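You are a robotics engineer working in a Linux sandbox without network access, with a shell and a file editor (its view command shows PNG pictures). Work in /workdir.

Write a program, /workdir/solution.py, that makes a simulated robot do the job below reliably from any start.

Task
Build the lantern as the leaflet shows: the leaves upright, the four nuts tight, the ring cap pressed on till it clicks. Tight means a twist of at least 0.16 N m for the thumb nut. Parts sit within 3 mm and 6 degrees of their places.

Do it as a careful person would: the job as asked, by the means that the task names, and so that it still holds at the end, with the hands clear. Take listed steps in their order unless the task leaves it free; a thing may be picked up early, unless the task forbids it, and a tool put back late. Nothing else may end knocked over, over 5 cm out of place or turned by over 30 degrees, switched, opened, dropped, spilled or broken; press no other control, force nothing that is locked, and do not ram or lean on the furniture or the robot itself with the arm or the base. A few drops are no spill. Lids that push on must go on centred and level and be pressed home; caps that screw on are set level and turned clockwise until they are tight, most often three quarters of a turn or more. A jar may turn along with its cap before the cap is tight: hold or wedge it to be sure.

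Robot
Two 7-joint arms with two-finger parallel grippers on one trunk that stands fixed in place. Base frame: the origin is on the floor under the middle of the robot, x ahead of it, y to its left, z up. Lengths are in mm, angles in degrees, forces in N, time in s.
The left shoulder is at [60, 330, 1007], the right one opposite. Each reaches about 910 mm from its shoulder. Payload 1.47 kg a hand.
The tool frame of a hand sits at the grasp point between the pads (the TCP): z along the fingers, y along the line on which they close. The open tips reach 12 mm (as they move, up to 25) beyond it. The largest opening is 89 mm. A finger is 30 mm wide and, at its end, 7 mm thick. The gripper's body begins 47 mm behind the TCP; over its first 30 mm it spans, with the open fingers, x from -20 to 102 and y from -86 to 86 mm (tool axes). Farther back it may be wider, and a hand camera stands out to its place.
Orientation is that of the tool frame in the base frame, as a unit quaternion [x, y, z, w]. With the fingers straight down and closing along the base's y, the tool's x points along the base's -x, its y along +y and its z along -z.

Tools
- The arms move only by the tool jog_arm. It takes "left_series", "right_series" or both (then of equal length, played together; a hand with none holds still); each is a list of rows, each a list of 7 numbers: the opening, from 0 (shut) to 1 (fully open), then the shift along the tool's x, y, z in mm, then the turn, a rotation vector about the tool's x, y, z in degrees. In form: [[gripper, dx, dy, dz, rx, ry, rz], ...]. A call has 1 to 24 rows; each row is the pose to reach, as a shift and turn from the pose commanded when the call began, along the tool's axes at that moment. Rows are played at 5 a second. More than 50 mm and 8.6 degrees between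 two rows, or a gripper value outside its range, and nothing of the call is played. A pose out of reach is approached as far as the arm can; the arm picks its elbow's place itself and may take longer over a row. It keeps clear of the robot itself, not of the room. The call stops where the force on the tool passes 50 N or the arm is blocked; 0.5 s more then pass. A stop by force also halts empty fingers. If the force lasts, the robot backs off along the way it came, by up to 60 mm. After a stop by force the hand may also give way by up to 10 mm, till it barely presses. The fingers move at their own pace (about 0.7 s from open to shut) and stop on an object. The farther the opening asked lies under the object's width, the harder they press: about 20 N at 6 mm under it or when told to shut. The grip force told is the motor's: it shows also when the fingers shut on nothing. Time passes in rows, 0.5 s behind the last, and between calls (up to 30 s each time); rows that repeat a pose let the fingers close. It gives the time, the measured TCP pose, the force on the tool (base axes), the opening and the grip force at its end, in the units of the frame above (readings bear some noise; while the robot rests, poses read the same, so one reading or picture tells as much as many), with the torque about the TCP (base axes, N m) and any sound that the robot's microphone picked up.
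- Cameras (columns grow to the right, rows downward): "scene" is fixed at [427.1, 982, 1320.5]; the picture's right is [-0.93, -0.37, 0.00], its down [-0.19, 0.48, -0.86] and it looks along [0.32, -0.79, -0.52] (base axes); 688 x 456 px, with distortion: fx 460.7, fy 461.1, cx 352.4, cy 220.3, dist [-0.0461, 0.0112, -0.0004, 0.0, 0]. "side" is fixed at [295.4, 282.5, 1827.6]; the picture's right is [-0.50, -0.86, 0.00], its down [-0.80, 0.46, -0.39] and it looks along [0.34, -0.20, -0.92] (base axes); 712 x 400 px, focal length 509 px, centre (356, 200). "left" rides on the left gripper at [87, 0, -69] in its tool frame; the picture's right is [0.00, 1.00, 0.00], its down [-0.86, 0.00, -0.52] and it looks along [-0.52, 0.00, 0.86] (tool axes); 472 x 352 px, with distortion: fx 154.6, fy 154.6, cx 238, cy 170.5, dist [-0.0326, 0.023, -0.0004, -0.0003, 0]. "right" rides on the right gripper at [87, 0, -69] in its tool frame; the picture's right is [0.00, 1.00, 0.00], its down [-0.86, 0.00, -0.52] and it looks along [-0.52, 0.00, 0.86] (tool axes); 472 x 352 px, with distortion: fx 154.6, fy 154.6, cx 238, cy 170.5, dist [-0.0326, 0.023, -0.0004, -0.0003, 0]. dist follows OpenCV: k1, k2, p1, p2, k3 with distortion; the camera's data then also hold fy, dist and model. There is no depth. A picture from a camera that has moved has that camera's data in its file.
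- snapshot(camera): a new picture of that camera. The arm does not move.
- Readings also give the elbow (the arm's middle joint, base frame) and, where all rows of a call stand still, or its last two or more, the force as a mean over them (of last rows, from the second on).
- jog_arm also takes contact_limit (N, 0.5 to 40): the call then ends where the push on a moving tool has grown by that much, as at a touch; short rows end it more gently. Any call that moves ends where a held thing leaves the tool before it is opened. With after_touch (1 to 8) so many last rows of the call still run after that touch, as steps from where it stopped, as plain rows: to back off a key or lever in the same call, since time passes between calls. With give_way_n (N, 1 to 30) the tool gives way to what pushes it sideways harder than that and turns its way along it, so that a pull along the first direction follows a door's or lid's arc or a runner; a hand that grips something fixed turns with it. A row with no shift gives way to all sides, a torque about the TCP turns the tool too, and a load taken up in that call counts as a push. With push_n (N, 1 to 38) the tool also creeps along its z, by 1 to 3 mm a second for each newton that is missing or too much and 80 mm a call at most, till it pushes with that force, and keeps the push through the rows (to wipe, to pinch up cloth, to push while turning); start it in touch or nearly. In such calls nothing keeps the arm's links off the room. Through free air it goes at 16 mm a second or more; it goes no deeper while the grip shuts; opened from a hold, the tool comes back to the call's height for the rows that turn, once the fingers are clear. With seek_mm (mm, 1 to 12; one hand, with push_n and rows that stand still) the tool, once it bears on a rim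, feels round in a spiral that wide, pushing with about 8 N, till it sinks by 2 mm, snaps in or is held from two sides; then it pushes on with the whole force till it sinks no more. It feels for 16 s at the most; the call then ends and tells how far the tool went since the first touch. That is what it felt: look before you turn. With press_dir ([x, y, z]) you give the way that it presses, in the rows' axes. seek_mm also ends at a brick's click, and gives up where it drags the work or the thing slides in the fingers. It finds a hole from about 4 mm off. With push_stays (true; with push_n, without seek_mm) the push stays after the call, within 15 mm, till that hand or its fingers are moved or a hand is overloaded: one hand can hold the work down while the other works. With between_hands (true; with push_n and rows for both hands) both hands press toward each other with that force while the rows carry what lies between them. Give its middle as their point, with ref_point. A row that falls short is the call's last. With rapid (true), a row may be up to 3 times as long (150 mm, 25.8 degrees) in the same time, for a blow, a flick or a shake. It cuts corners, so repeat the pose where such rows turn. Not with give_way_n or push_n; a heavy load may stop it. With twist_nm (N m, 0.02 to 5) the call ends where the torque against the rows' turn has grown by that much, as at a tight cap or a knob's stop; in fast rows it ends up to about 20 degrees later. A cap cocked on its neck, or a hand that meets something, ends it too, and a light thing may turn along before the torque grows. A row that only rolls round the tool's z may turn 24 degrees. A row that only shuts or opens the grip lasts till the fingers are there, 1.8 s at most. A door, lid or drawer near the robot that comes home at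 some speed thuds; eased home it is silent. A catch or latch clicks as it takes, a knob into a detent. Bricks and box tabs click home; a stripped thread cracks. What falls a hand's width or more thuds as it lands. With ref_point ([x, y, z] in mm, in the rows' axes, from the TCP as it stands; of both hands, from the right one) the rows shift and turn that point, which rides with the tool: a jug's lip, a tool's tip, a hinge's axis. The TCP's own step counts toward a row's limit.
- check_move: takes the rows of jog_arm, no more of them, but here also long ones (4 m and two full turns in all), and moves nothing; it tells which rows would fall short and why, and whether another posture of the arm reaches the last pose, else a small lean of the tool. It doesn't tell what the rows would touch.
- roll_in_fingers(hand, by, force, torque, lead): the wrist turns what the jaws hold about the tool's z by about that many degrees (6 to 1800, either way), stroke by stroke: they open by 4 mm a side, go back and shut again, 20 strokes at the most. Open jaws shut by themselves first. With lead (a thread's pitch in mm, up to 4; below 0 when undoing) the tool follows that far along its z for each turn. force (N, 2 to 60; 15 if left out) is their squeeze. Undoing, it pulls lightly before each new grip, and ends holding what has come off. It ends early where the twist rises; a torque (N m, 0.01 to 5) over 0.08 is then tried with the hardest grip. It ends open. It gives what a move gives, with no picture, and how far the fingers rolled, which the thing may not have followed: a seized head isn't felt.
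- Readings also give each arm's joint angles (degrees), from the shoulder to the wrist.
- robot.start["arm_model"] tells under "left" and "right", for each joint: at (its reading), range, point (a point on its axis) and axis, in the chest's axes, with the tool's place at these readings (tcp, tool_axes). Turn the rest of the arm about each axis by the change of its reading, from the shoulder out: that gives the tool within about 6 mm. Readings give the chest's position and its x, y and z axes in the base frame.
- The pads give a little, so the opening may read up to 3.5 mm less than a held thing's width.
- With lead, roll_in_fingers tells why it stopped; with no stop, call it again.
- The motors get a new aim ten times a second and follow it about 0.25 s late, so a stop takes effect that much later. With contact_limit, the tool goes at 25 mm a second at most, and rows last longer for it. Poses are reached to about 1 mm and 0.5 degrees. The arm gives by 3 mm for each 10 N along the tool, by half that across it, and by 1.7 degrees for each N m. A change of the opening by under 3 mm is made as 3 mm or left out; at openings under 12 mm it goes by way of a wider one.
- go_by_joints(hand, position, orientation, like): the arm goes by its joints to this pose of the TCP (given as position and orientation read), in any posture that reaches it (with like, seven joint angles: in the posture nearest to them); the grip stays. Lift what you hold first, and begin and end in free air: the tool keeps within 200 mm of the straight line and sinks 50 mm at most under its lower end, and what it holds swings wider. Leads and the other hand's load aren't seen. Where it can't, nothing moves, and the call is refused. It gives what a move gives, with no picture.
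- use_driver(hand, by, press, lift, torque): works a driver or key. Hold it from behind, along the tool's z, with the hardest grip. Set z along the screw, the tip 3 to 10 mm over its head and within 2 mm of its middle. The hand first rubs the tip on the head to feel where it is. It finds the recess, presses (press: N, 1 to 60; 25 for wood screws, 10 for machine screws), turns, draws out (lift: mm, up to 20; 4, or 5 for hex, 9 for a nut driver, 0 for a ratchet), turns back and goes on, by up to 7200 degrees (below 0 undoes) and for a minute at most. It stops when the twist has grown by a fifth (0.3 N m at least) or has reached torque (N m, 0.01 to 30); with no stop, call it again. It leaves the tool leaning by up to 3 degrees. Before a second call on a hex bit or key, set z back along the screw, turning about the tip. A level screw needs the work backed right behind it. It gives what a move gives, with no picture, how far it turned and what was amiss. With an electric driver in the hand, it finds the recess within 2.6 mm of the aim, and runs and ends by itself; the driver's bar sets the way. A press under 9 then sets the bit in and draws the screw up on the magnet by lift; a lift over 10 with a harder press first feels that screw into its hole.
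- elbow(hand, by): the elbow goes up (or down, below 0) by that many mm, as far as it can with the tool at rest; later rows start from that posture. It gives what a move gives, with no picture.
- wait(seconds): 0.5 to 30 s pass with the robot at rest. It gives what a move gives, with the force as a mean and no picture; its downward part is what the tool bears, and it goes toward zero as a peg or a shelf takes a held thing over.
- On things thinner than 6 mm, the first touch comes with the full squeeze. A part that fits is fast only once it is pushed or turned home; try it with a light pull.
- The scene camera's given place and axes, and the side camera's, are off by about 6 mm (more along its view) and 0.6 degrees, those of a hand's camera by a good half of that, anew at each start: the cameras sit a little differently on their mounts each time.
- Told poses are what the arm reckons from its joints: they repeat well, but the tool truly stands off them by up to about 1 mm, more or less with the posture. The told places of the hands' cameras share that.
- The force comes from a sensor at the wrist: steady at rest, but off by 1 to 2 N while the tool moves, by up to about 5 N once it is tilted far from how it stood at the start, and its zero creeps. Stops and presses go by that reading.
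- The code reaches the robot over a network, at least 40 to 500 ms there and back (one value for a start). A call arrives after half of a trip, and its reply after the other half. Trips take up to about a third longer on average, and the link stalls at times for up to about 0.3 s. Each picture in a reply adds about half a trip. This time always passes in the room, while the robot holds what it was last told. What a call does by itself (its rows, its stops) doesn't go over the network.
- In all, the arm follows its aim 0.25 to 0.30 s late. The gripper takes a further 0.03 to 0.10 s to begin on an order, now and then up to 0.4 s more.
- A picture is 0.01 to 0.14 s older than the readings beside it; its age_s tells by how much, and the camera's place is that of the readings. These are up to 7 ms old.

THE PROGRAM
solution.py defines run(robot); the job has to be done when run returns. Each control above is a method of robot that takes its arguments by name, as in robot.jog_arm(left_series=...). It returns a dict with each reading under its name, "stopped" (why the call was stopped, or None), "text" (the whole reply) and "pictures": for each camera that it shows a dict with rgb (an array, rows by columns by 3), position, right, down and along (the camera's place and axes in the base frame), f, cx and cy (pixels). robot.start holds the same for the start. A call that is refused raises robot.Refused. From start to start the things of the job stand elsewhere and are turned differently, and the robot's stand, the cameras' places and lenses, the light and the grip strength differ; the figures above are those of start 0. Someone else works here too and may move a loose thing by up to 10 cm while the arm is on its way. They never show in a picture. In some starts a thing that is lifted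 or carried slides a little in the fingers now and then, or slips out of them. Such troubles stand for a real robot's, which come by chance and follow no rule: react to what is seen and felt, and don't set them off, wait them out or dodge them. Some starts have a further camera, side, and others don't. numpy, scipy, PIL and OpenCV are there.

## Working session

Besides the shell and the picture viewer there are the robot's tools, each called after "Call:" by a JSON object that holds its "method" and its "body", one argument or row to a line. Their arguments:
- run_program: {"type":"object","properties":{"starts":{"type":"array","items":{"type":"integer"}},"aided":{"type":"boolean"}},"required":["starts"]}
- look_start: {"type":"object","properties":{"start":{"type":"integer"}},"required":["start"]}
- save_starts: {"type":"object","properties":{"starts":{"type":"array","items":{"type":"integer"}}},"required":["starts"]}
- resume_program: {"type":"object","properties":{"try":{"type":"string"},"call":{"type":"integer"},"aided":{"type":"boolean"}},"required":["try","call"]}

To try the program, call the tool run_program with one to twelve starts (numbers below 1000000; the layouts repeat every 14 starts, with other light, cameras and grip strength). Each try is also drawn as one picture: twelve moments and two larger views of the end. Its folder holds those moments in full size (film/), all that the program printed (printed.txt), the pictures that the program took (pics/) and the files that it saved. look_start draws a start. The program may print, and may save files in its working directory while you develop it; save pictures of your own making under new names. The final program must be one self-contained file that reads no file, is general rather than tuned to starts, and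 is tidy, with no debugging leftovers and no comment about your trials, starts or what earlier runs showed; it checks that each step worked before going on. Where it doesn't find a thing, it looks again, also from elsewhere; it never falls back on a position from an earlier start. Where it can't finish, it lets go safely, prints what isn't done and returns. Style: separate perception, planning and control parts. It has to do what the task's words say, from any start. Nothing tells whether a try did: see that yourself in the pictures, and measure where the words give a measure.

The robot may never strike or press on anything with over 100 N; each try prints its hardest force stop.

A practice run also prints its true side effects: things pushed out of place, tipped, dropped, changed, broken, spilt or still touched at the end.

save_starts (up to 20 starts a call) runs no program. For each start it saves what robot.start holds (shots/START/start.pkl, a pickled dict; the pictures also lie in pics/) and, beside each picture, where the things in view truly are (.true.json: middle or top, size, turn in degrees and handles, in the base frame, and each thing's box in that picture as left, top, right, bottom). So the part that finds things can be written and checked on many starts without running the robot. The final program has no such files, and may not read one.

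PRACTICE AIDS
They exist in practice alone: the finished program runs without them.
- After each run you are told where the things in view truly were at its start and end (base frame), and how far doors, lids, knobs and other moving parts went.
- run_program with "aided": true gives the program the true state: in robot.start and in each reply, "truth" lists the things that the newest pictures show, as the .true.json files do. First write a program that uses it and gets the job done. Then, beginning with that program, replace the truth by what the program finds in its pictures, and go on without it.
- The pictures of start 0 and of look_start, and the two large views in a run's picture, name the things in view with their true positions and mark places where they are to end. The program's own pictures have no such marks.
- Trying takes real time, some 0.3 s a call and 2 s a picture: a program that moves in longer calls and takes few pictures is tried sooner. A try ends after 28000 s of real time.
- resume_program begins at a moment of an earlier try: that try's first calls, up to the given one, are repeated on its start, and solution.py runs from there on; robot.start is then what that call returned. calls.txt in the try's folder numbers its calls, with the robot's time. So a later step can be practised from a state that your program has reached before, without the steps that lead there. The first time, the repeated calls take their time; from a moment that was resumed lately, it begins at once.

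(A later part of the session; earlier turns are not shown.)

```bash
cd /workdir; cat src/30_find.py src/35_scene.py
```

```text
# ======================================================================================
# Perception: finding the parts and the free table top
# ======================================================================================

WHOLE_TABLE = ((420, 1020), (-720, 860))


class Overhead:
    """What the views agree on in level slices of the room, on a grid seen from above."""

    def __init__(self, views, known, window=WHOLE_TABLE, cell=3.0):
        self.views, self.cell, self.layers, self.slices = views, cell, {}, {}
        self.masks = [view.uncovered(known) for view in views]
        self.x, self.y = np.meshgrid(*(np.arange(low, high, cell) for low, high in window), indexing="ij")

    def slice(self, height):
        """For each view: the cells that it shows, their pixels and the points themselves."""
        if height not in self.slices:
            points = np.stack([self.x.ravel(), self.y.ravel(), np.full(self.x.size, TABLE + height)], 1)
            self.slices[height] = []
            for view, mask in zip(self.views, self.masks):
                near = np.flatnonzero(np.linalg.norm(points - view.pose[:3, 3], axis=1) < 3.6 * view.focal[0])
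                pixels, inside = view.project(points[near])
                inside &= view.read(mask, pixels) > 0.5
                self.slices[height].append((view, near[inside], pixels[inside].astype(np.float32), points[near[inside]]))
        return self.slices[height]

    def layer(self, feature, height, along=None):
        """Mean over the views of a material's map, or of the strength of edges that run `along`."""
        key = (feature, height, along)
        if key not in self.layers:
            total, count = np.zeros((2, self.x.size), np.float32)
            for view, cells, pixels, points in self.slice(height):
                count[cells] += 1
                if along is None:
                    total[cells] += view.read(view.map(feature), pixels)
                    continue
                u, v = unit(view.project(points + along)[0] - pixels).T
                xx, xy, yy = view.read(view.map("tensor"), pixels).T
                lengthwise = np.maximum(xx * u * u + 2 * xy * u * v + yy * v * v, 0)
                crosswise = np.maximum(xx + yy - lengthwise, 0)
                total[cells] += ramp(np.sqrt(crosswise) - np.sqrt(lengthwise), 1.0, 6.0 if feature == "faint edge" else 12.0)
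            self.layers[key] = (total / (count + 0.5)).reshape(self.x.shape)
        return self.layers[key]

    def match(self, probes, rest):
        """Score of a part at each cell, if it stands as the pose `rest` does at the origin."""
        score = np.zeros(self.x.shape, np.float32)
        for feature, weight, samples in probes:
            points = apply(rest, samples[:, :3])
            for point, tangent in zip(points, samples[:, 3:6] @ rest[:3, :3].T):
                along = None
                if feature.endswith("edge"):
                    heading = round(np.degrees(np.arctan2(tangent[1], tangent[0])) / 15) * 15 % 180
                    along = tuple(UP if abs(tangent[2]) > 0.7 else direction(heading))
                shift = np.float32([[1, 0, -point[1] / self.cell], [0, 1, -point[0] / self.cell]])
                layer = self.layer(feature, round(point[2] / 2) * 2, along)
                score += weight / len(points) * cv2.warpAffine(layer, shift, layer.shape[::-1])
        return score

    def candidates(self, probes, rests, count, spacing):
        """The best places, as pairs of (score, pose)."""
        scores = np.array([self.match(probes, rest) for rest in rests])
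        best, which, found = scores.max(0), scores.argmax(0), []
        for _ in range(count):
            i = np.unravel_index(best.argmax(), best.shape)
            found.append((float(best[i]), shifted(rests[which[i]], (self.x[i], self.y[i], TABLE))))
            best[np.hypot(self.x - self.x[i], self.y - self.y[i]) < spacing] = -9
        return found


def ring(radius, z):
    return circle_samples(z * UP, radius, 1e3)


def square(half, z, pitch=40):
    corners = [np.array([a * half, b * half, z], float) for a, b in CORNERS]
    return np.vstack([line_samples(corners[k - 1], corners[k], pitch, UP) for k in range(4)])


def stroke(a, b, pitch):
    return line_samples(np.array(a, float), np.array(b, float), pitch, UP)


def plate_probes(z):
    return [("wood", 0.3, square(64, z)), ("wood", 0.3, square(73, z)),
            ("wood", -0.3, square(81, z)), ("wood", -0.3, square(90, z))]


# For each kind: what should (weight above 0) and should not show at points of its frame.
PROBES = {
    "base": plate_probes(22) + [("wood", 0.4, ring(20, 22))],
    "roof": plate_probes(10) + [("copper", 0.4, ring(28, 22))],
    "post": [("hole", 1.0, ring(1, 124)), ("hole", -1.0, ring(8, 124)), ("wood", 0.4, ring(8, 124)),
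             ("edge", 0.4, square(12, 124, 8))],
    "pane": [("edge", 0.4, stroke((-49, 0, 118), (49, 0, 118), 10)),
             ("edge", 0.2, stroke((-49.5, 0, 34), (-49.5, 0, 114), 25)),
             ("edge", 0.2, stroke((49.5, 0, 34), (49.5, 0, 114), 25)),
             ("leaf", 0.3, stroke((-24, 0, 54), (24, 0, 54), 10)), ("amber", 0.1, stroke((-49, 0, 94), (49, 0, 94), 14))],
    "dish": [("brass", 0.6, ring(23, 20)), ("brass", 0.4, ring(12, 10)), ("brass", -1.0, ring(37, 10))],
    "cap": [("copper", 1.0, ring(17, 10)), ("copper", -1.0, ring(35, 10))],
    "nut": [("brass", 1.0, ring(7, 14)), ("brass", -1.0, ring(20, 10))],
    "candle": [("faint edge", 0.8, ring(20.6, 70)), ("faint edge", -0.5, ring(12, 70)), ("table", 0.3, ring(12, 70)),
               ("light", 0.5, ring(15, 70)), ("table", -0.1, ring(30, 70))],
}
# For each kind: the least score and the least support with which it counts as found.
ENOUGH = {"base": (0.5, 0.5), "roof": (0.5, 0.5), "post": (0.5, 0.45), "pane": (0.35, 0.35),
          "dish": (0.35, 0.45), "cap": (0.35, 0.45), "nut": (0.3, 0.4), "candle": (0.3, 0.3)}
RACKED = ("post", "pane")
FREEDOM = {kind: ON_TABLE if SHAPES[kind].symmetry else (15, 15, 0, 0, 0, 0) for kind in PROBES}
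FREEDOM.update(post=(15, 15, 0, 0.5, 0.5, 15), pane=(15, 15, 0, 1, 1, 15))
# The hand that is about to take a pane sees it edge-on.
SEEN_FROM_THE_GRIP = dict(FREEDOM, pane=(0, 3, 0, 1, 0, 2))


def rack_under(part):
    """The piece of its rack that a racked part stands in."""
    return Part(part.kind + " rack", upright(*part.xy, TABLE, yaw_of(part.pose)))


def standing_poses(kind, height):
    yaws = {"base": range(0, 90, 4), "roof": range(0, 90, 4), "post": range(0, 90, 15), "pane": range(0, 180, 4)}
    return [upright(0, 0, height, yaw) for yaw in yaws.get(kind, [0])]


def around(xy, reach):
    return tuple((centre - reach, centre + reach) for centre in xy)


def overlap(a, b):
    """Whether two parts would stand in each other."""
    return any(solid.gap(apply(inverse(q.pose) @ p.pose, [s.hull().mean(0) for s in p.shape.solids])).min() < 8
               for p, q in ((a, b), (b, a)) for solid in q.shape.solids)


def find(views, kind, wanted, known, window=WHOLE_TABLE, height=0.0, rough=False):
    """Up to `wanted` parts of a kind that stand at `height` among what the known parts leave unexplained,
    the surest first. With `rough`, the cameras' seats are not yet known."""
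    least_score, least_support = ENOUGH[kind]
    overhead = Overhead(views, known, window, 2.0 if kind == "post" else 3.0)
    found = []
    for score, where in overhead.candidates(PROBES[kind], standing_poses(kind, height), wanted + 3, 25):
        part = Part(kind, where)
        if score < least_score or any(overlap(part, other) for other in known):
            continue
        if not rough:
            scenery = known + ([rack_under(part)] if height else [])
            if kind == "cap":
                orient_cap(views, part, scenery)
            fit(views, {part: FREEDOM[kind]}, scenery, (3, 2, 1.5))
            backing = support(views, part, scenery)
            if backing < least_support:
                continue
            score += backing
        found.append((score, part))
    parts = []
    for _, part in sorted(found, key=lambda pair: -pair[0]):
        if len(parts) < wanted and not any(overlap(part, other) for other in parts):
            parts.append(part)
    return parts


def confirm(views, part, scenery, freedom=None, reaches=(3, 2, 1.5)):
    """Fit a part where it is expected. It keeps its old pose if the pictures don't bear the new one out."""
    expected = part.pose
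    fit(views, {part: freedom or FREEDOM[part.kind]}, scenery, reaches)
    backing = support(views, part, scenery)
    log('  confirm', part.kind, p6(part.pose), 'moved', part.pose[:3, 3] - expected[:3, 3], 'sup %.2f' % backing)  # dev
    if backing < ENOUGH[part.kind][1]:
        part.pose = expected
    return backing >= ENOUGH[part.kind][1]


def groove_evidence(views, post, scenery):
    """For the four faces of a post: how much darker their middle is than their sides, and how well that is seen."""
    darkness, weight = np.zeros(4), np.zeros(4)
    heights, offsets = np.linspace(25, 115, 10), np.array([-8, -6.5, -1.5, 0, 1.5, 6.5, 8])
    for view in views:
        where, obstacles = post.pose_in(view.tools), view.obstacles(dict.fromkeys([post, *scenery]))
        eye = apply(inverse(where), view.pose[:3, 3])
        for face in range(4):
            normal = direction(90 * face)
            local = 12 * normal + heights[:, None, None] * UP + offsets[None, :, None] * np.cross(UP, normal)
            points = apply(where, local.reshape(-1, 3))
            pixels = view.project(points)[0].reshape(len(heights), -1, 2)
            lengthwise = unit(np.gradient(pixels[:, 3], axis=0))
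            span = np.abs(((pixels[:, -1] - pixels[:, 0]) * lengthwise[:, ::-1] * (1, -1)).sum(1))
            rows = view.sees(points, obstacles, post).reshape(len(heights), -1).all(1) & (span > 4)
            if eye @ normal > 20 and rows.any():
                light = view.read(view.map("light"), pixels[rows])
                dip = np.minimum(light[:, :2].max(1), light[:, 5:].max(1)) - light[:, 2:5].min(1)
                w = np.minimum(span[rows] - 3, 8) / 80
                darkness[face] += w @ np.clip(dip, 0, 0.4)
                weight[face] += w.sum()
    return darkness / np.maximum(weight, 1e-6), weight


def orient_post(views, post, scenery):
    """Turn the post's frame so that its grooves face +x and +y; gives the lead over the next best way."""
    darkness, weight = groove_evidence(views, post, scenery)
    grooved = np.clip((darkness - 0.11) / 0.08, -1, 1) * np.minimum(weight, 1)
    merit = grooved + np.roll(grooved, -1)
    post.pose = post.pose @ upright(0, 0, 0, 90 * merit.argmax())
    return merit.max() - np.sort(merit)[-2]


def orient_cap(views, cap, scenery):
    """Turn the cap's frame so that its ring stands as it does in the pictures."""
    trials = [Part("cap", cap.pose @ upright(0, 0, 0, yaw)) for yaw in range(0, 180, 6)]
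    scenery = [part for part in scenery if part is not cap]
    cap.pose = max(trials, key=lambda trial: support(views, trial, scenery)).pose


class TableTop:
    """The table's edges, and how high the things stand that are no part of the job."""

    def __init__(self, views, parts):
        overhead = Overhead(views, parts, cell=4.0)
        self.origin, self.cell, x, y = np.array([overhead.x[0, 0], overhead.y[0, 0]]), overhead.cell, overhead.x, overhead.y
        spots = np.array([part.xy for part in parts])
        across, along = (overhead.layer("faint edge", 0, tuple(direction(heading))) for heading in (90, 0))
        self.front = self.edge(across, x, y, spots[:, 0].min() - 10, spots[:, 1])
        self.right = self.edge(along, y, x, spots[:, 1].min() - 10, [self.front[0] + 20, self.front[0] + 400])
        self.left = self.edge(along, -y, x, -spots[:, 1].max() - 10, [self.front[0] + 20, self.front[0] + 400])
        paper = ndimage.binary_opening((overhead.layer("paper", 0) > 0.3) & (x > self.front[0] + 150)
                                       & (self.inside(np.stack([x, y], -1)) > 10), iterations=2)
        leaflet = np.zeros(x.shape, np.uint8)
        if paper.any():
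            labels = ndimage.label(ndimage.binary_dilation(paper, iterations=4))[0]
            cells = np.argwhere(paper & (labels == np.bincount(labels[paper]).argmax()))
            cv2.fillConvexPoly(leaflet, cv2.convexHull(cells[:, ::-1].astype(np.int32)), 1)
            leaflet = np.maximum.accumulate(leaflet, axis=0)
        leaflet[x > 1000] = 1
        self.leaflet = (ndimage.distance_transform_edt(1 - leaflet) - ndimage.distance_transform_edt(leaflet)) * self.cell

    def edge(self, strength, depth, run, limit, extent):
        """The line depth = offset + slope * run, short of `limit`, along which the edges are strongest."""
        cells = (run > np.min(extent)) & (run < np.max(extent)) & (depth < limit)
        best = (0.0, limit - 10, 0.0)
        for slope in np.linspace(-0.12, 0.12, 25):
            bins = np.round((limit + 150 - depth[cells] + slope * run[cells]) / self.cell).astype(int)
            votes = np.bincount(np.maximum(bins, 0), strength[cells], minlength=1)
            best = max(best, (votes.max(), limit + 150 - votes.argmax() * self.cell, slope))
        return best[1:]

    def inside(self, points):
        """How far points lie within the table's edges."""
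        x, y = points[..., 0], points[..., 1]
        return np.min([depth - offset - slope * run for (offset, slope), depth, run in
                       ((self.front, x, y), (self.right, y, x), (self.left, -y, x))], 0)

    def leaflet_gap(self, points):
        """How far points keep from the leaflet, which leans back from its foot."""
        cells = ((points[:, :2] - self.origin) / self.cell).T
        from_foot = ndimage.map_coordinates(self.leaflet, cells, order=1, mode="nearest")
        return 0.9 * from_foot + 0.4 * (points[:, 2] - TABLE)


# ======================================================================================
# Perception: the state of the job
# ======================================================================================

SEARCH_ORDER = ("roof", "post", "pane", "dish", "cap", "nut", "candle")
NEARLY_STILL = (2, 2, 0, 0, 0, 1)
OTHER_ARM = (0.8, 0.8, 0.8, 0.15, 0.15, 0.15)


def in_hand_freedom(kind, swung=False):
    """How far a held part may be off. The hand that takes a pane can't see where along it the fingers are."""
    along = 4 if kind == "pane" else 2 if swung else 1.2
    return along, 0.3, 1 if swung else 0.15, 0.1, 4 if swung else 0.1, 3 if kind in ("roof", "cap") else 0.1


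class Scene:
    """What is known to stand on the table: the lantern as far as it is built, the loose parts and the racks."""

    def __init__(self):
        self.lantern, self.table, self.loose, self.racks = None, None, [], []
        self.open_seats = {kind: list(seats) for kind, seats in SEATS.items()}
        self.calibrated = False

    def things(self):
        return [thing for thing in (self.lantern, *self.loose, *self.racks) if thing]

    def supply(self, kind):
        return [part for part in self.loose if part.kind == kind]

    def lacking(self, kind):
        return len(self.open_seats[kind]) - len(self.supply(kind))

    def top(self):
        """The height of the highest thing that may stand on the table."""
        return TABLE + (self.lantern.shape.height if self.lantern else ROD_TOP)

    def add_to_lantern(self, part, seat):
        self.loose.remove(part)
        self.open_seats[part.kind] = [other for other in self.open_seats[part.kind] if distance(other, seat) > 1]
        self.lantern.shape = self.lantern.shape.joined(part.shape, seat)

    def update(self, views):
        """Bring all of this up to date with views of the whole table."""
        if not self.calibrated:
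            self.calibrate(views)
        scenery = self.things()
        self.loose = [part for part in self.loose if confirm(views, part, scenery)]
        self.find_lantern(views)
        for kind in SEARCH_ORDER:
            self.search(views, kind)
        parts = [thing for thing in self.things() if thing not in self.racks]
        if parts:
            fit(views, {part: FREEDOM[part.kind] for part in parts}, self.racks, (2, 1.5),
                {view: ARM_SLACK for view in views}, calibrate=not self.calibrated)
        if self.lantern and not self.calibrated:
            self.table, self.calibrated = TableTop(views, self.things()), True

    def calibrate(self, views):
        """A first fit of the cameras' seats, on the two big plates."""
        for camera in {view.camera for view in views}:
            camera.offset = np.eye(4)
            learn_table_tint(camera, [view for view in views if view.camera is camera])
        plates = []
        for kind in ("roof", "base"):
            plates += find(views, kind, 1, plates, rough=True)
        if plates:
            fit(views, {part: ON_TABLE for part in plates}, (), (8, 5, 3, 2), calibrate=True)
        self.lantern = next((part for part in plates if part.kind == "base"), None)
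        self.loose, self.racks = [part for part in plates if part.kind == "roof"], []

    def find_lantern(self, views):
        """Tells whether the views show the lantern, where it was or elsewhere."""
        others = self.loose + self.racks
        if self.lantern and confirm(views, self.lantern, others):
            return True
        plate, height = ("base", 0) if self.open_seats["roof"] else ("roof", ROOF_FOOT)
        trials = []
        for _, where in Overhead(views, others).candidates(PROBES[plate], standing_poses(plate, height), 2, 25):
            for yaw in range(0, 360, 90):
                trial = Part("base", raised(where, -height) @ upright(0, 0, 0, yaw))
                trial.shape = (self.lantern or trial).shape
                if confirm(views, trial, others):
                    turned = abs(wrap(yaw_of(trial.pose) - yaw_of((self.lantern or trial).pose)))
                    trials.append((support(views, trial, others) - turned / 3000, trial))
        if trials:
            found = max(trials, key=lambda pair: pair[0])[1]
            self.lantern = self.lantern or found
            self.lantern.pose = found.pose
        return bool(trials)

    def search(self, views, kind):
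        """Look for the lacking parts of a kind; posts and panes first in their rack."""
        if kind in RACKED and self.lacking(kind):
            surest = find(views, kind, 1, self.things(), height=RACK_FLOOR)
            if surest:
                found = find(views, kind, self.lacking(kind), self.things(), around(surest[0].xy, 190), RACK_FLOOR)
                self.loose += found
                self.racks += [rack_under(part) for part in found]
        if kind != "pane" and self.lacking(kind):
            self.loose += find(views, kind, self.lacking(kind), self.things())

    def gauge(self, own, watching, load, shaken):
        """Fit a held part and the lantern together, in the view from the holding hand and in those from
        the other one. A post or pane counts as held fast unless the pictures show that it has swung; if it
        has been `shaken`, they need show it less clearly. Gives the support of both."""
        views, start, axes, scenery = [own] + watching, load.pose, load.own_axes(), self.things()
        slack = {view: OTHER_ARM for view in watching}
        before = self.lantern.pose  # dev
        fit(views, {self.lantern: NEARLY_STILL}, scenery, (5, 3, 1.5), slack)
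        trials = []
        for swing in (None, 0, -6, 6) if load.kind in RACKED else (None,):
            load.pose = start @ axes @ pose(rotation=turn((0, swing or 0, 0))) @ inverse(axes)
            freedom = in_hand_freedom(load.kind, swing is not None)
            fit(views, {load: freedom}, scenery, (4, 2, 1.5))
            handicap = 0 if swing is None else 0.03 if shaken else 0.15
            trials.append((support(views, load, scenery) - handicap, freedom, load.pose))
        _, freedom, load.pose = max(trials, key=lambda trial: trial[0])
        fit(views, {load: freedom, self.lantern: NEARLY_STILL}, scenery, (2, 1.5), slack)
        backing = [support(views, part, scenery) for part in (load, self.lantern)]
        log('  gauge', np.argmax([t[0] for t in trials]), 'part', p6(inverse(axes) @ inverse(start) @ load.pose @ axes), 'base', p6(inverse(before) @ self.lantern.pose), 'sup', np.array(backing), np.array([t[0] for t in trials]))  # dev
        return backing

    def seen_on_seat(self, views, part, seat):
        """Whether the views show a part in its place on the lantern."""
        part.pose = self.lantern.pose @ seat
        scenery = self.things()
        fit(views, {self.lantern: NEARLY_STILL}, scenery, (2, 1.5), {view: OTHER_ARM for view in views[1:]})
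        part.pose = self.lantern.pose @ seat
        fit(views, {part: (0.5, 0.5, 0.5, 0.3, 0.3, 1)}, scenery, (3, 2, 1.5))
        log('  on_seat', p6(inverse(self.lantern.pose @ seat) @ part.pose), 'sup %.2f' % support(views, part, scenery))  # dev
        return support(views, part, scenery) > 0.2
```

```bash
cd /workdir; cat src/40_plan.py
```

```text
# ======================================================================================
# Planning: what the arms reach, and what they would touch
# ======================================================================================

WRIST_BACK, WRIST_ASIDE, FOREARM_RADIUS, ARM_SPAN = 247.0, 76.0, 63.0, 642.0
MOST_TWIST, ARMS_APART = 160.0, 140.0


def heading_of(T):
    return float(np.degrees(np.arctan2(T[0, 1], -T[1, 1])))


class Arm:
    """The joints of one arm, from the robot's own model."""

    def __init__(self, start, side):
        model = start["arm_model"][side]
        chest = pose(start["chest position"], np.array(start["chest axes"]).T)
        self.side, self.zero = side, np.array(model["at"])
        self.low, self.high = np.array(model["range"]).T
        self.points, self.axes = apply(chest, model["point"]), unit(np.array(model["axis"]) @ chest[:3, :3].T)
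        self.tool = chest @ pose(model["tcp"], np.array(model["tool_axes"]).T)
        self.shoulder = self.points[0]
        self.park = tool_pose((420, 430 * np.sign(self.shoulder[1]), 1050), 0)

    def forward(self, angles):
        """The tool's pose, and a point and the direction of each joint's axis."""
        T, points, axes = np.eye(4), [], []
        for point, axis, change in zip(self.points, self.axes, angles - self.zero):
            points.append(apply(T, point))
            axes.append(T[:3, :3] @ axis)
            R = turn(axis * change)
            T = T @ pose(point - R @ point, R)
        return T @ self.tool, np.array(points), np.array(axes)

    def posture(self, goal):
        """Joint angles for a pose with the elbow straight up and the last joint in mid-range."""
        sense = self.axes[0][2]
        angles = np.array([sense * self.bearing(goal), 15, 0, 100, 0, 55, -sense * self.twist(goal)])
        for _ in range(40):
            T, points, axes = self.forward(angles)
            miss = np.r_[(goal[:3, 3] - T[:3, 3]) / 300, np.radians(turn_vector(goal[:3, :3] @ T[:3, :3].T))]
            J = np.vstack([np.cross(axes, T[:3, 3] - points).T / 300, axes.T])
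            J[:, 2] = 0
            step = J.T @ np.linalg.solve(J @ J.T + 1e-3 * np.eye(6), miss)
            angles = np.clip(angles + np.degrees(step) / max(1, np.abs(step).max() / 0.3), self.low + 2, self.high - 2)
        return angles

    def range_to(self, points):
        return np.linalg.norm(np.asarray(points)[..., :2] - self.shoulder[:2], axis=-1)

    def bearing(self, T):
        return float(np.degrees(np.arctan2(T[1, 3] - self.shoulder[1], T[0, 3] - self.shoulder[0])))

    def twist(self, T):
        return wrap(heading_of(T) - self.bearing(T))

    def wrist(self, T):
        """Where the forearm ends: behind the tool, and off its axis toward the shoulder."""
        behind = T[:3, 3] - WRIST_BACK * T[:3, 2]
        inward = self.shoulder - behind
        return behind + WRIST_ASIDE * unit(inward - (inward @ T[:3, 2]) * T[:3, 2])

    def spare(self, T):
        """By how much the arm could stretch beyond this pose."""
        return ARM_SPAN - np.linalg.norm(self.wrist(T) - self.shoulder)

    def footprint(self, T):
        """Points along the arm as it is seen from above."""
        wrist = T[:3, 3] - WRIST_BACK * T[:3, 2]
        return np.vstack([np.linspace(self.shoulder, wrist, 12), np.linspace(wrist, T[:3, 3], 6),
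                          apply(T, [HAND_CAMERA.centre])])[:, :2]

    def within_reach(self, T):
        while self.spare(T) < -0.5:
            T = shifted(T, self.spare(T) * direction(self.bearing(T)))
        return T

    def blend(self, A, B, step=42.0, swing=8.0):
        """Poses after A on the straight way to B; the wrist never turns through the end of its range."""
        first, last = (self.bearing(T) + self.twist(T) for T in (A, B))
        lean_a, lean_b = turn((0, 0, -first)) @ A[:3, :3], turn((0, 0, -last)) @ B[:3, :3]
        change = turn_vector(lean_a.T @ lean_b)
        n = int(np.ceil(max(1, distance(A, B) / step, (abs(last - first) + np.linalg.norm(change)) / swing)))
        return [pose(A[:3, 3] + s * (B[:3, 3] - A[:3, 3]), turn((0, 0, first + s * (last - first))) @ lean_a @ turn(s * change))
                for s in np.arange(1, n + 1) / n]


class Space:
    """The things that stand on the table, and the arms with their tools at `stances`, as obstacles to a hand."""

    def __init__(self, things, table, stances):
        self.table, self.footprints = table, {arm: arm.footprint(T) for arm, T in stances.items()}
        self.points = np.vstack([apply(thing.pose, thing.shape.skin) for thing in things] or [np.zeros((0, 3))])

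    def clearance(self, arm, T, opening, load=None):
        """The least gap to the hand, its forearm and a load, which is a shape and its pose in the tool frame."""
        solids = gripper_solids(opening) + [HAND_CAMERA, Box((0, 0, -WRIST_BACK), (55, 55, 50))]
        corners = apply(T, np.vstack([solid.hull() for solid in solids]))
        gaps = [self.table.leaflet_gap(corners).min(), corners[:, 2].min() - TABLE + 20]
        points = self.points[self.points[:, 2] > corners[:, 2].min() - 60]
        local = apply(inverse(T), points)
        local = local[(np.abs(local[:, :2]) < 140).all(1)]
        gaps += [solid.gap(local).min(initial=40) for solid in solids]
        wrist = arm.wrist(T)
        forearm = unit(arm.shoulder - wrist)
        nearest = wrist + np.clip((points - wrist) @ forearm, 0, 400)[:, None] * forearm
        gaps.append(np.linalg.norm(points - nearest, axis=1).min(initial=200) - FOREARM_RADIUS)
        own = arm.footprint(T)
        gaps += [np.linalg.norm(own[:, None] - theirs, axis=2).min() - ARMS_APART
                 for other, theirs in self.footprints.items() if other is not arm]
        if load:
            shape, where = load[0], T @ load[1]
            local = apply(inverse(where), self.points)
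            local = local[np.linalg.norm(local, axis=1) < np.hypot(shape.radius, shape.height) + 40]
            gaps += [solid.gap(local).min(initial=40) for solid in shape.solids]
            gaps.append(self.table.leaflet_gap(apply(where, shape.hull)).min())
        return min(gaps)

    def route(self, arm, A, B, opening, load=None, berths=(20,)):
        """A way from A over the things to B, as two lists of poses: till over B, and down to it. Or None.
        Away from its ends it gives the things the first of these berths that it can."""
        hanging = np.vstack([[0, 0, 25]] + ([apply(load[1], load[0].hull)] if load else []))
        drop = max(-(hanging @ T[2, :3]).min() for T in (A, B))
        ends = [(T[:2, 3], min(self.clearance(arm, T, opening, load) - 2, 0)) for T in (A, B)]
        margin = lambda T: min(gap + 0.2 * np.linalg.norm(T[:2, 3] - xy) for xy, gap in ends)
        for berth, height in itertools.product(berths, (200, 245, 290, 150, 100) if load else (190, 240, 290)):
            z = max(TABLE + height + drop, A[2, 3], B[2, 3])
            corners = [A, raised(A, z - A[2, 3]), raised(B, z - B[2, 3]), B]
            up, across, down = ([arm.within_reach(T) for T in arm.blend(P, Q, 25)] for P, Q in zip(corners, corners[1:]))
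            if all(self.clearance(arm, T, opening, load) >= min(berth, margin(T)) for T in up + across + down):
                return up + across, down[:-1] + [B]
        return None


# ======================================================================================
# Planning: grips, and who carries what
# ======================================================================================

class Grip:
    """How a kind of part is taken: across what width, between which heights over its foot, from which sides,
    how much wider the fingers open, and how far it is lifted before it goes anywhere."""

    def __init__(self, width, tip_height, top, heading_step, play, lift):
        self.width, self.tip_height, self.top = width, tip_height, top
        self.headings, self.opening, self.lift = range(0, 360, heading_step), width + play, lift
        self.depth = top - tip_height

    def tool(self, heading, tilt):
        """The tool's pose in the part's frame. The line of contact passes through the middle of the pads."""
        T, sine = tool_pose((0, 0, 0), heading, tilt), np.sin(np.radians(tilt))
        aside = np.clip(0.5 * min(self.depth, 35) * sine, -10, 10)
        tip = (self.tip_height + (15 - abs(aside)) * abs(sine)) * UP
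        return shifted(T, tip + aside * T[:3, 0] - tip_reach(self.width) * T[:3, 2])


GRIPS = {
    "base": Grip(6, 130, ROD_TOP, 15, 24, 6),
    "dish": Grip(54, 7.5, 20, 15, 18, 25),
    "candle": Grip(42, 38, 70, 15, 22, 25),
    "post": Grip(24, 89, POST_HEIGHT, 90, 16, 28),
    "pane": Grip(3, 85, PANE_HEIGHT, 180, 19, 28),
    "roof": Grip(36, 35, CHIMNEY_TOP, 15, 24, 25),
    "nut": Grip(23, 3.5, NUT_HEIGHT, 15, 19, 25),
    "cap": Grip(48, 2.0, 9, 36, 22, 25),
}
TILTS = (0, 6, -6, 12, -12, 18, 24, 30, 36, 42, 48)


class Fitting:
    """How a kind of part goes on: how high over its seat it meets the lantern, from how high it is brought down,
    by what steps it may be turned there, with which tilts of the hand, how far off its seat it is sure to bear
    on the entry (along and across the pads), up to what height it counts as seated, and how high it rests
    before it is screwed or pressed home."""

    def __init__(self, entry, rise, symmetry, tilts=TILTS, aside=None, play=2.5, rests_at=0.0):
        self.entry, self.rise, self.symmetry, self.tilts = entry, rise, symmetry, tilts
        self.aside, self.play, self.rests_at = aside, play, rests_at


FITTINGS = {
    "dish": Fitting(POCKET, 165, 15, (0,), (0, 5)),
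    "candle": Fitting(16, 160, 15, (0,), (0, 5), play=8),
    "post": Fitting(ROD_TOP - POST_FOOT, ROD_TOP - POST_FOOT + 16, 360, aside=(6.5, 6.5)),
    "pane": Fitting(ROOF_FOOT - BASE_THICK, ROD_TOP - BASE_THICK + 8, 180, aside=(0, 7), play=8),
    "roof": Fitting(ROD_TOP - ROOF_FOOT, ROD_TOP - ROOF_FOOT + 24, 90, aside=(0, 9)),
    "nut": Fitting(ROD_TOP - ROOF_FOOT - ROOF_THICK, 24, 15, (0,), (0, 5), rests_at=5.5),
    "cap": Fitting(STUD_TOP - CHIMNEY_TOP, 30, 90, (0, 6, 12), rests_at=1.0),
}
ON_THE_TABLE = Fitting(0, 45, 15, play=40)
IN_THE_RACK = Fitting(RACK_THICK - RACK_FLOOR, 50, 180, play=5)
AWKWARD = 42.0


class Carry:
    """A plan: `arm` takes `part` with the tool at `hold` in the part's frame and brings it to `goal`."""

    def __init__(self, cost, arm, part, hold, goal):
        self.cost, self.arm, self.part, self.hold, self.goal = cost, arm, part, hold, goal


def look_height(part):
    """How far over its grip the hand stops for a last look at a part."""
    return part.shape.height - GRIPS[part.kind].tip_height + 20


def hover_height(part, fitting):
    """How far over its seat a carried part comes to a halt: so high that no slide in the fingers lets it strike."""
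    return max(fitting.rise, fitting.entry + GRIPS[part.kind].depth)


def visit_cost(arm, space, T, opening, rise):
    """How awkward it is to come down to the pose T from `rise` above it; infinite if it can't be done."""
    spare, twist = min(arm.spare(T), arm.spare(raised(T, rise))), abs(arm.twist(T))
    if spare < 0 or twist > MOST_TWIST:
        return np.inf
    gap, climb = np.inf, max(rise, TABLE + ROD_TOP - T[2, 3])
    for height in np.linspace(0, climb, int(climb / 40) + 2):
        gap = min(gap, space.clearance(arm, arm.within_reach(raised(T, height)), opening))
        if gap < 2:
            return np.inf
    return 0.4 * max(30 - spare, 0) + 0.02 * max(150 - spare, 0) + 0.03 * twist + 1.5 * max(15 - gap, 0)


class Planner:
    """Plans the carrying of one part; it remembers what each way of taking and of putting it costs."""

    def __init__(self, arms, space, part):
        self.arms, self.space, self.part, self.grip, self.costs = arms, space, part, GRIPS[part.kind], {}

    def cost(self, arm, where, heading, tilt, rise):
        key = (arm, where.tobytes(), heading % 360, tilt)
        if key not in self.costs:
            self.costs[key] = visit_cost(arm, self.space, where @ self.grip.tool(heading, tilt), self.grip.opening, rise)
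        return self.costs[key]

    def carry(self, goal, fitting):
        """The best way to bring the part to `goal`, or None."""
        part, grip, options = self.part, self.grip, []
        for tilt, arm in itertools.product(fitting.tilts, self.arms):
            if options and min(option.cost for option in options) < 0.5 * abs(tilt) + 4:
                break
            for heading in grip.headings:
                take = self.cost(arm, part.pose, heading, tilt, look_height(part)) + 0.5 * abs(tilt)
                for yaw in range(0, 360, fitting.symmetry) if take < np.inf else ():
                    cost = take + self.cost(arm, goal, heading + yaw, tilt, fitting.rise)
                    if cost < np.inf:
                        options.append(Carry(cost, arm, part, grip.tool(heading, tilt), goal @ upright(0, 0, 0, yaw)))
        for option in sorted(options, key=lambda option: option.cost)[:12]:
            lifted = raised(part.pose @ option.hold, grip.lift)
            hovering = option.arm.within_reach(raised(option.goal @ option.hold, hover_height(part, fitting)))
            if self.space.route(option.arm, lifted, hovering, grip.width, (part.shape, inverse(option.hold))):
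                return option
        return None


def pair_up(planners, goals, fitting):
    """Share the parts out among the goals. Gives the pair to begin with, as two indices, and its plan or None."""
    plans = [[planner.carry(goal, fitting) for goal in goals] for planner in planners]
    costs = np.array([[plan.cost if plan else 1e3 for plan in row] for row in plans])
    i, j = min(zip(*linear_sum_assignment(costs)), key=lambda pair: costs[pair])
    return i, j, plans[i][j]


def free_spots(arms, space, part, near, keep_out=None):
    """Places on the table where a part is easy to take again, those close to `near` first."""
    spots = np.array([(x, y, TABLE) for x in range(480, 800, 15) for y in range(-660, 760, 15)], float)
    radius, ranges = part.shape.radius, np.min([arm.range_to(spots) for arm in arms], 0)
    good = (space.table.inside(spots) > radius + 20) & (space.table.leaflet_gap(spots) > radius + 50) & (ranges < 685)
    if keep_out:
        good &= keep_out(spots) > radius + 8
    room = np.full(len(spots), 100.0)
    for above, margin in ((0, 18), (45, 40)):
        points = space.points[space.points[:, 2] >= TABLE + above, :2]
        if len(points):
            room = np.minimum(room, KDTree(points).query(spots[:, :2])[0] - radius - margin)
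    cost = np.linalg.norm(spots[:, :2] - near, axis=1) + 8 * np.maximum(30 - room, 0)
    chosen = []
    for spot in spots[good & (room > 0)][cost[good & (room > 0)].argsort()]:
        if all(np.linalg.norm(spot - other) > 40 for other in chosen):
            chosen.append(spot)
    return [pose(spot) for spot in chosen]


def plan_relay(planner, goal, fitting, direct):
    """A plan to set a part down where it can be taken anew and brought to `goal`.
    None if there is none, or if the `direct` plan is about as good."""
    if direct and direct.cost < AWKWARD:
        return None
    options, kind = [], planner.part.kind
    for spot in free_spots(planner.arms, planner.space, planner.part, goal[:2, 3])[:25] if kind != "pane" else ():
        first = planner.carry(spot, ON_THE_TABLE)
        second = first and Planner(planner.arms, planner.space, Part(kind, first.goal)).carry(goal, fitting)
        if second and (not direct or second.cost + 0.3 * first.cost < direct.cost - 12):
            options.append((first.cost + second.cost, first))
        if len(options) == 4:
            break
    return min(options, key=lambda option: option[0])[1] if options else None


def plan_aside(planner, keep_out):
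    """A plan to set a part down nearby, where `keep_out` leaves room, or None."""
    spots = free_spots(planner.arms, planner.space, planner.part, planner.part.xy, keep_out)
    plans = itertools.islice(filter(None, (planner.carry(spot, ON_THE_TABLE) for spot in spots)), 3)
    return min(plans, key=lambda plan: plan.cost, default=None)


def plan_set_down(arm, space, load, near):
    """Poses on the table where an arm can stand the part that it holds, the handiest first."""
    hold, opening = inverse(load.pose), GRIPS[load.kind].opening
    for spot in free_spots([arm], space, load, near):
        goals = [spot @ upright(0, 0, 0, yaw) for yaw in range(0, 360, 30)]
        costs = [visit_cost(arm, space, goal @ hold, opening, look_height(load)) for goal in goals]
        if min(costs) < AWKWARD:
            yield goals[np.argmin(costs)]


# ======================================================================================
# Planning: where to look from
# ======================================================================================

# Position, heading and tilt of the tool for the views of the whole table.
SURVEY = {
    "right": [(540, -400, 970, -25, 25), (640, -330, 960, 45, 10), (720, -180, 970, 10, 30),
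              (600, -130, 960, -50, 10), (540, -20, 970, 30, 25)],
    "left": [(540, 590, 970, 25, 25), (640, 450, 960, -45, 10), (700, 300, 970, -10, 25),
             (600, 220, 960, 50, 10), (680, 80, 970, -25, 30)],
}


def survey_poses(arm, top, variant):
    """Views of the table from over the height `top`; each variant takes them from somewhat elsewhere."""
    dx, dy, swing = ((0, 0, 0), (-40, -70, 20), (-20, 70, -20))[variant % 3]
    return [arm.within_reach(tool_pose((x + dx, y + dy, max(z, top + 60)), heading + swing, tilt))
            for x, y, z, heading, tilt in SURVEY[arm.side]]


def lookout(mount, target, azimuth, aside, above):
    """The tool's pose for a look at `target` from that side, with the target well clear of the fingers."""
    T = tool_pose((0, 0, 0), azimuth + 180, np.degrees(np.arctan2(aside, above)))
    return shifted(T, target + aside * direction(azimuth) + above * UP - (T @ mount)[:3, 3])


def lookouts(arm, mount, space, target, asides):
    """Triples of (azimuth, distance aside, tool pose) for the looks at `target` that an arm can take."""
    for azimuth, aside in itertools.product(range(0, 360, 15), asides):
        T = lookout(mount, target, azimuth, aside, max(0.7 * aside, TABLE + 310 - target[2]))
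        wrist = T[:3, 3] - WRIST_BACK * T[:3, 2]
        if (arm.spare(T) > 15 and abs(arm.twist(T)) < 80 and wrist[0] > 230 and arm.range_to(wrist) > 280
                and space.clearance(arm, T, FULL_OPENING) > 15):
            yield azimuth, aside, T


# ======================================================================================
# Planning: where the base should stand
# ======================================================================================

TRAILER_LENGTHS = (130.0, 200.0)
PLATE = Box((0, 0, 0), (77, 77, 1e4))
SMALL = ("dish", "candle", "nut", "cap")


def towed(start, rod, end, length, share=1.0):
    """Pose of the base after its rod (a point in its frame) is drawn that share of the straight way to `end`."""
    first = apply(start, rod)
    way = (end - first) * (1, 1, 0)
    behind = np.degrees(np.arctan2(-way[1], -way[0]))
    angle = np.radians(wrap(yaw_of(start) + np.degrees(np.arctan2(-rod[1], -rod[0])) - behind))
    swing = 2 * np.arctan(np.tan(angle / 2) * np.exp(-share * np.linalg.norm(way) / length)) - angle
    return pose(first + share * way, turn((0, 0, np.degrees(swing))) @ start[:3, :3]) @ pose(-rod)


def site_cost(site, arms, suppliers, table):
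    """How awkward the lantern is to build with its base at `site`; infinite if it can't be done.
    `suppliers` names the arm that reaches the posts and the one that reaches the panes."""
    def tilt(arm, seat, period):
        T = site @ seat
        use = np.cos(np.radians(wrap(yaw_of(T) - arm.bearing(T), period)))
        return max(arm.range_to(T[:3, 3]) - 645, 0) / (4.3 * max(use, 0.05))

    overhang = -table.inside(apply(site, PLATE.hull())).min()
    rods = np.array([(site @ seat)[:3, 3] for seat in SEATS["nut"]])
    farthest = np.min([arm.range_to(rods) for arm in arms], 0).max()
    tilts = [min(tilt(arm, seat, 90) + 30 * (arm is not suppliers["post"]) for arm in arms) for seat in SEATS["post"]]
    pane_tilts = [tilt(suppliers["pane"], seat, 180) for seat in SEATS["pane"]]
    if overhang > 35 or farthest > 687 or max(pane_tilts) > 36:
        return np.inf
    tilts += pane_tilts
    return max(overhang + 15, 0) + 0.5 * max(farthest - 640, 0) + 2 * max(farthest - 675, 0) + 0.25 * sum(tilts) + 0.5 * max(tilts)


class Tow:
    """A plan to draw the base by one rod to `end`, and the room that this takes."""

    def __init__(self, start, rod, end):
        self.rod, self.end = rod, end
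        self.sites = [towed(start, rod, end, length) for length in TRAILER_LENGTHS]
        self.lane = [towed(start, rod, end, length, share) for length in TRAILER_LENGTHS for share in np.linspace(0.15, 1, 6)]

    @staticmethod
    def gap(poses, points):
        return np.min([PLATE.gap(apply(inverse(T), points)) for T in poses], 0)

    def room(self, points):
        """How far points keep from where the base passes and from where the hands will work."""
        return np.minimum(self.gap(self.lane, points) - 15, self.gap(self.sites, points) - 45)

    def in_the_way(self, parts):
        return [part for part in parts if self.room(part.pose[None, :3, 3])[0] < part.shape.radius]


def plan_tows(base, arms, suppliers, fixed, loose):
    """Ways to draw the base to a good site, the best first. `fixed` is the space of all that stays."""
    options, low = [], fixed.points[fixed.points[:, 2] < TABLE + 30]
    for seat in SEATS["nut"]:
        rod = seat[:3, 3] * (1, 1, 0)
        first, leading = apply(base.pose, rod), unit(base.pose[:3, :3] @ rod)
        for x, y in itertools.product(range(480, 700, 15), range(-150, 280, 15)):
            end = np.array([x, y, TABLE])
            if unit(end - first) @ leading < 0.3:
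                continue
            sites = [towed(base.pose, rod, end, length) for length in TRAILER_LENGTHS]
            cost = max(site_cost(site, arms, suppliers, fixed.table) for site in sites)
            if cost < np.inf:
                tow = Tow(base.pose, rod, end)
                lane_gap, site_gap = (tow.gap(poses, low).min(initial=99) for poses in (tow.lane, tow.sites))
                if lane_gap > 10:
                    cost += 10 * len(tow.in_the_way(loose)) + max(30 - lane_gap, 0) + 0.5 * max(45 - site_gap, 0)
                    options.append((cost + 10 * (1 - unit(end - first) @ leading), tow))
    return sorted(options, key=lambda option: option[0])


def plan_rod_grip(arms, space, base, tow):
    """The arm and the tool's pose in the base's frame for a tow, or None."""
    grip, options = GRIPS["base"], []
    way = tow.end - apply(base.pose, tow.rod)
    for arm, tilt, heading in itertools.product(arms, TILTS, grip.headings):
        hold = pose(tow.rod) @ grip.tool(heading, tilt)
        T = base.pose @ hold
        cost = 0.5 * abs(tilt) + visit_cost(arm, space, T, grip.opening, look_height(base))
        if cost < np.inf and arm.spare(raised(shifted(T, way), 60)) > 10:
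            options.append((cost + 0.05 * abs(arm.twist(shifted(T, way))), arm, hold))
    return min(options, key=lambda option: option[0])[1:] if options else None
```

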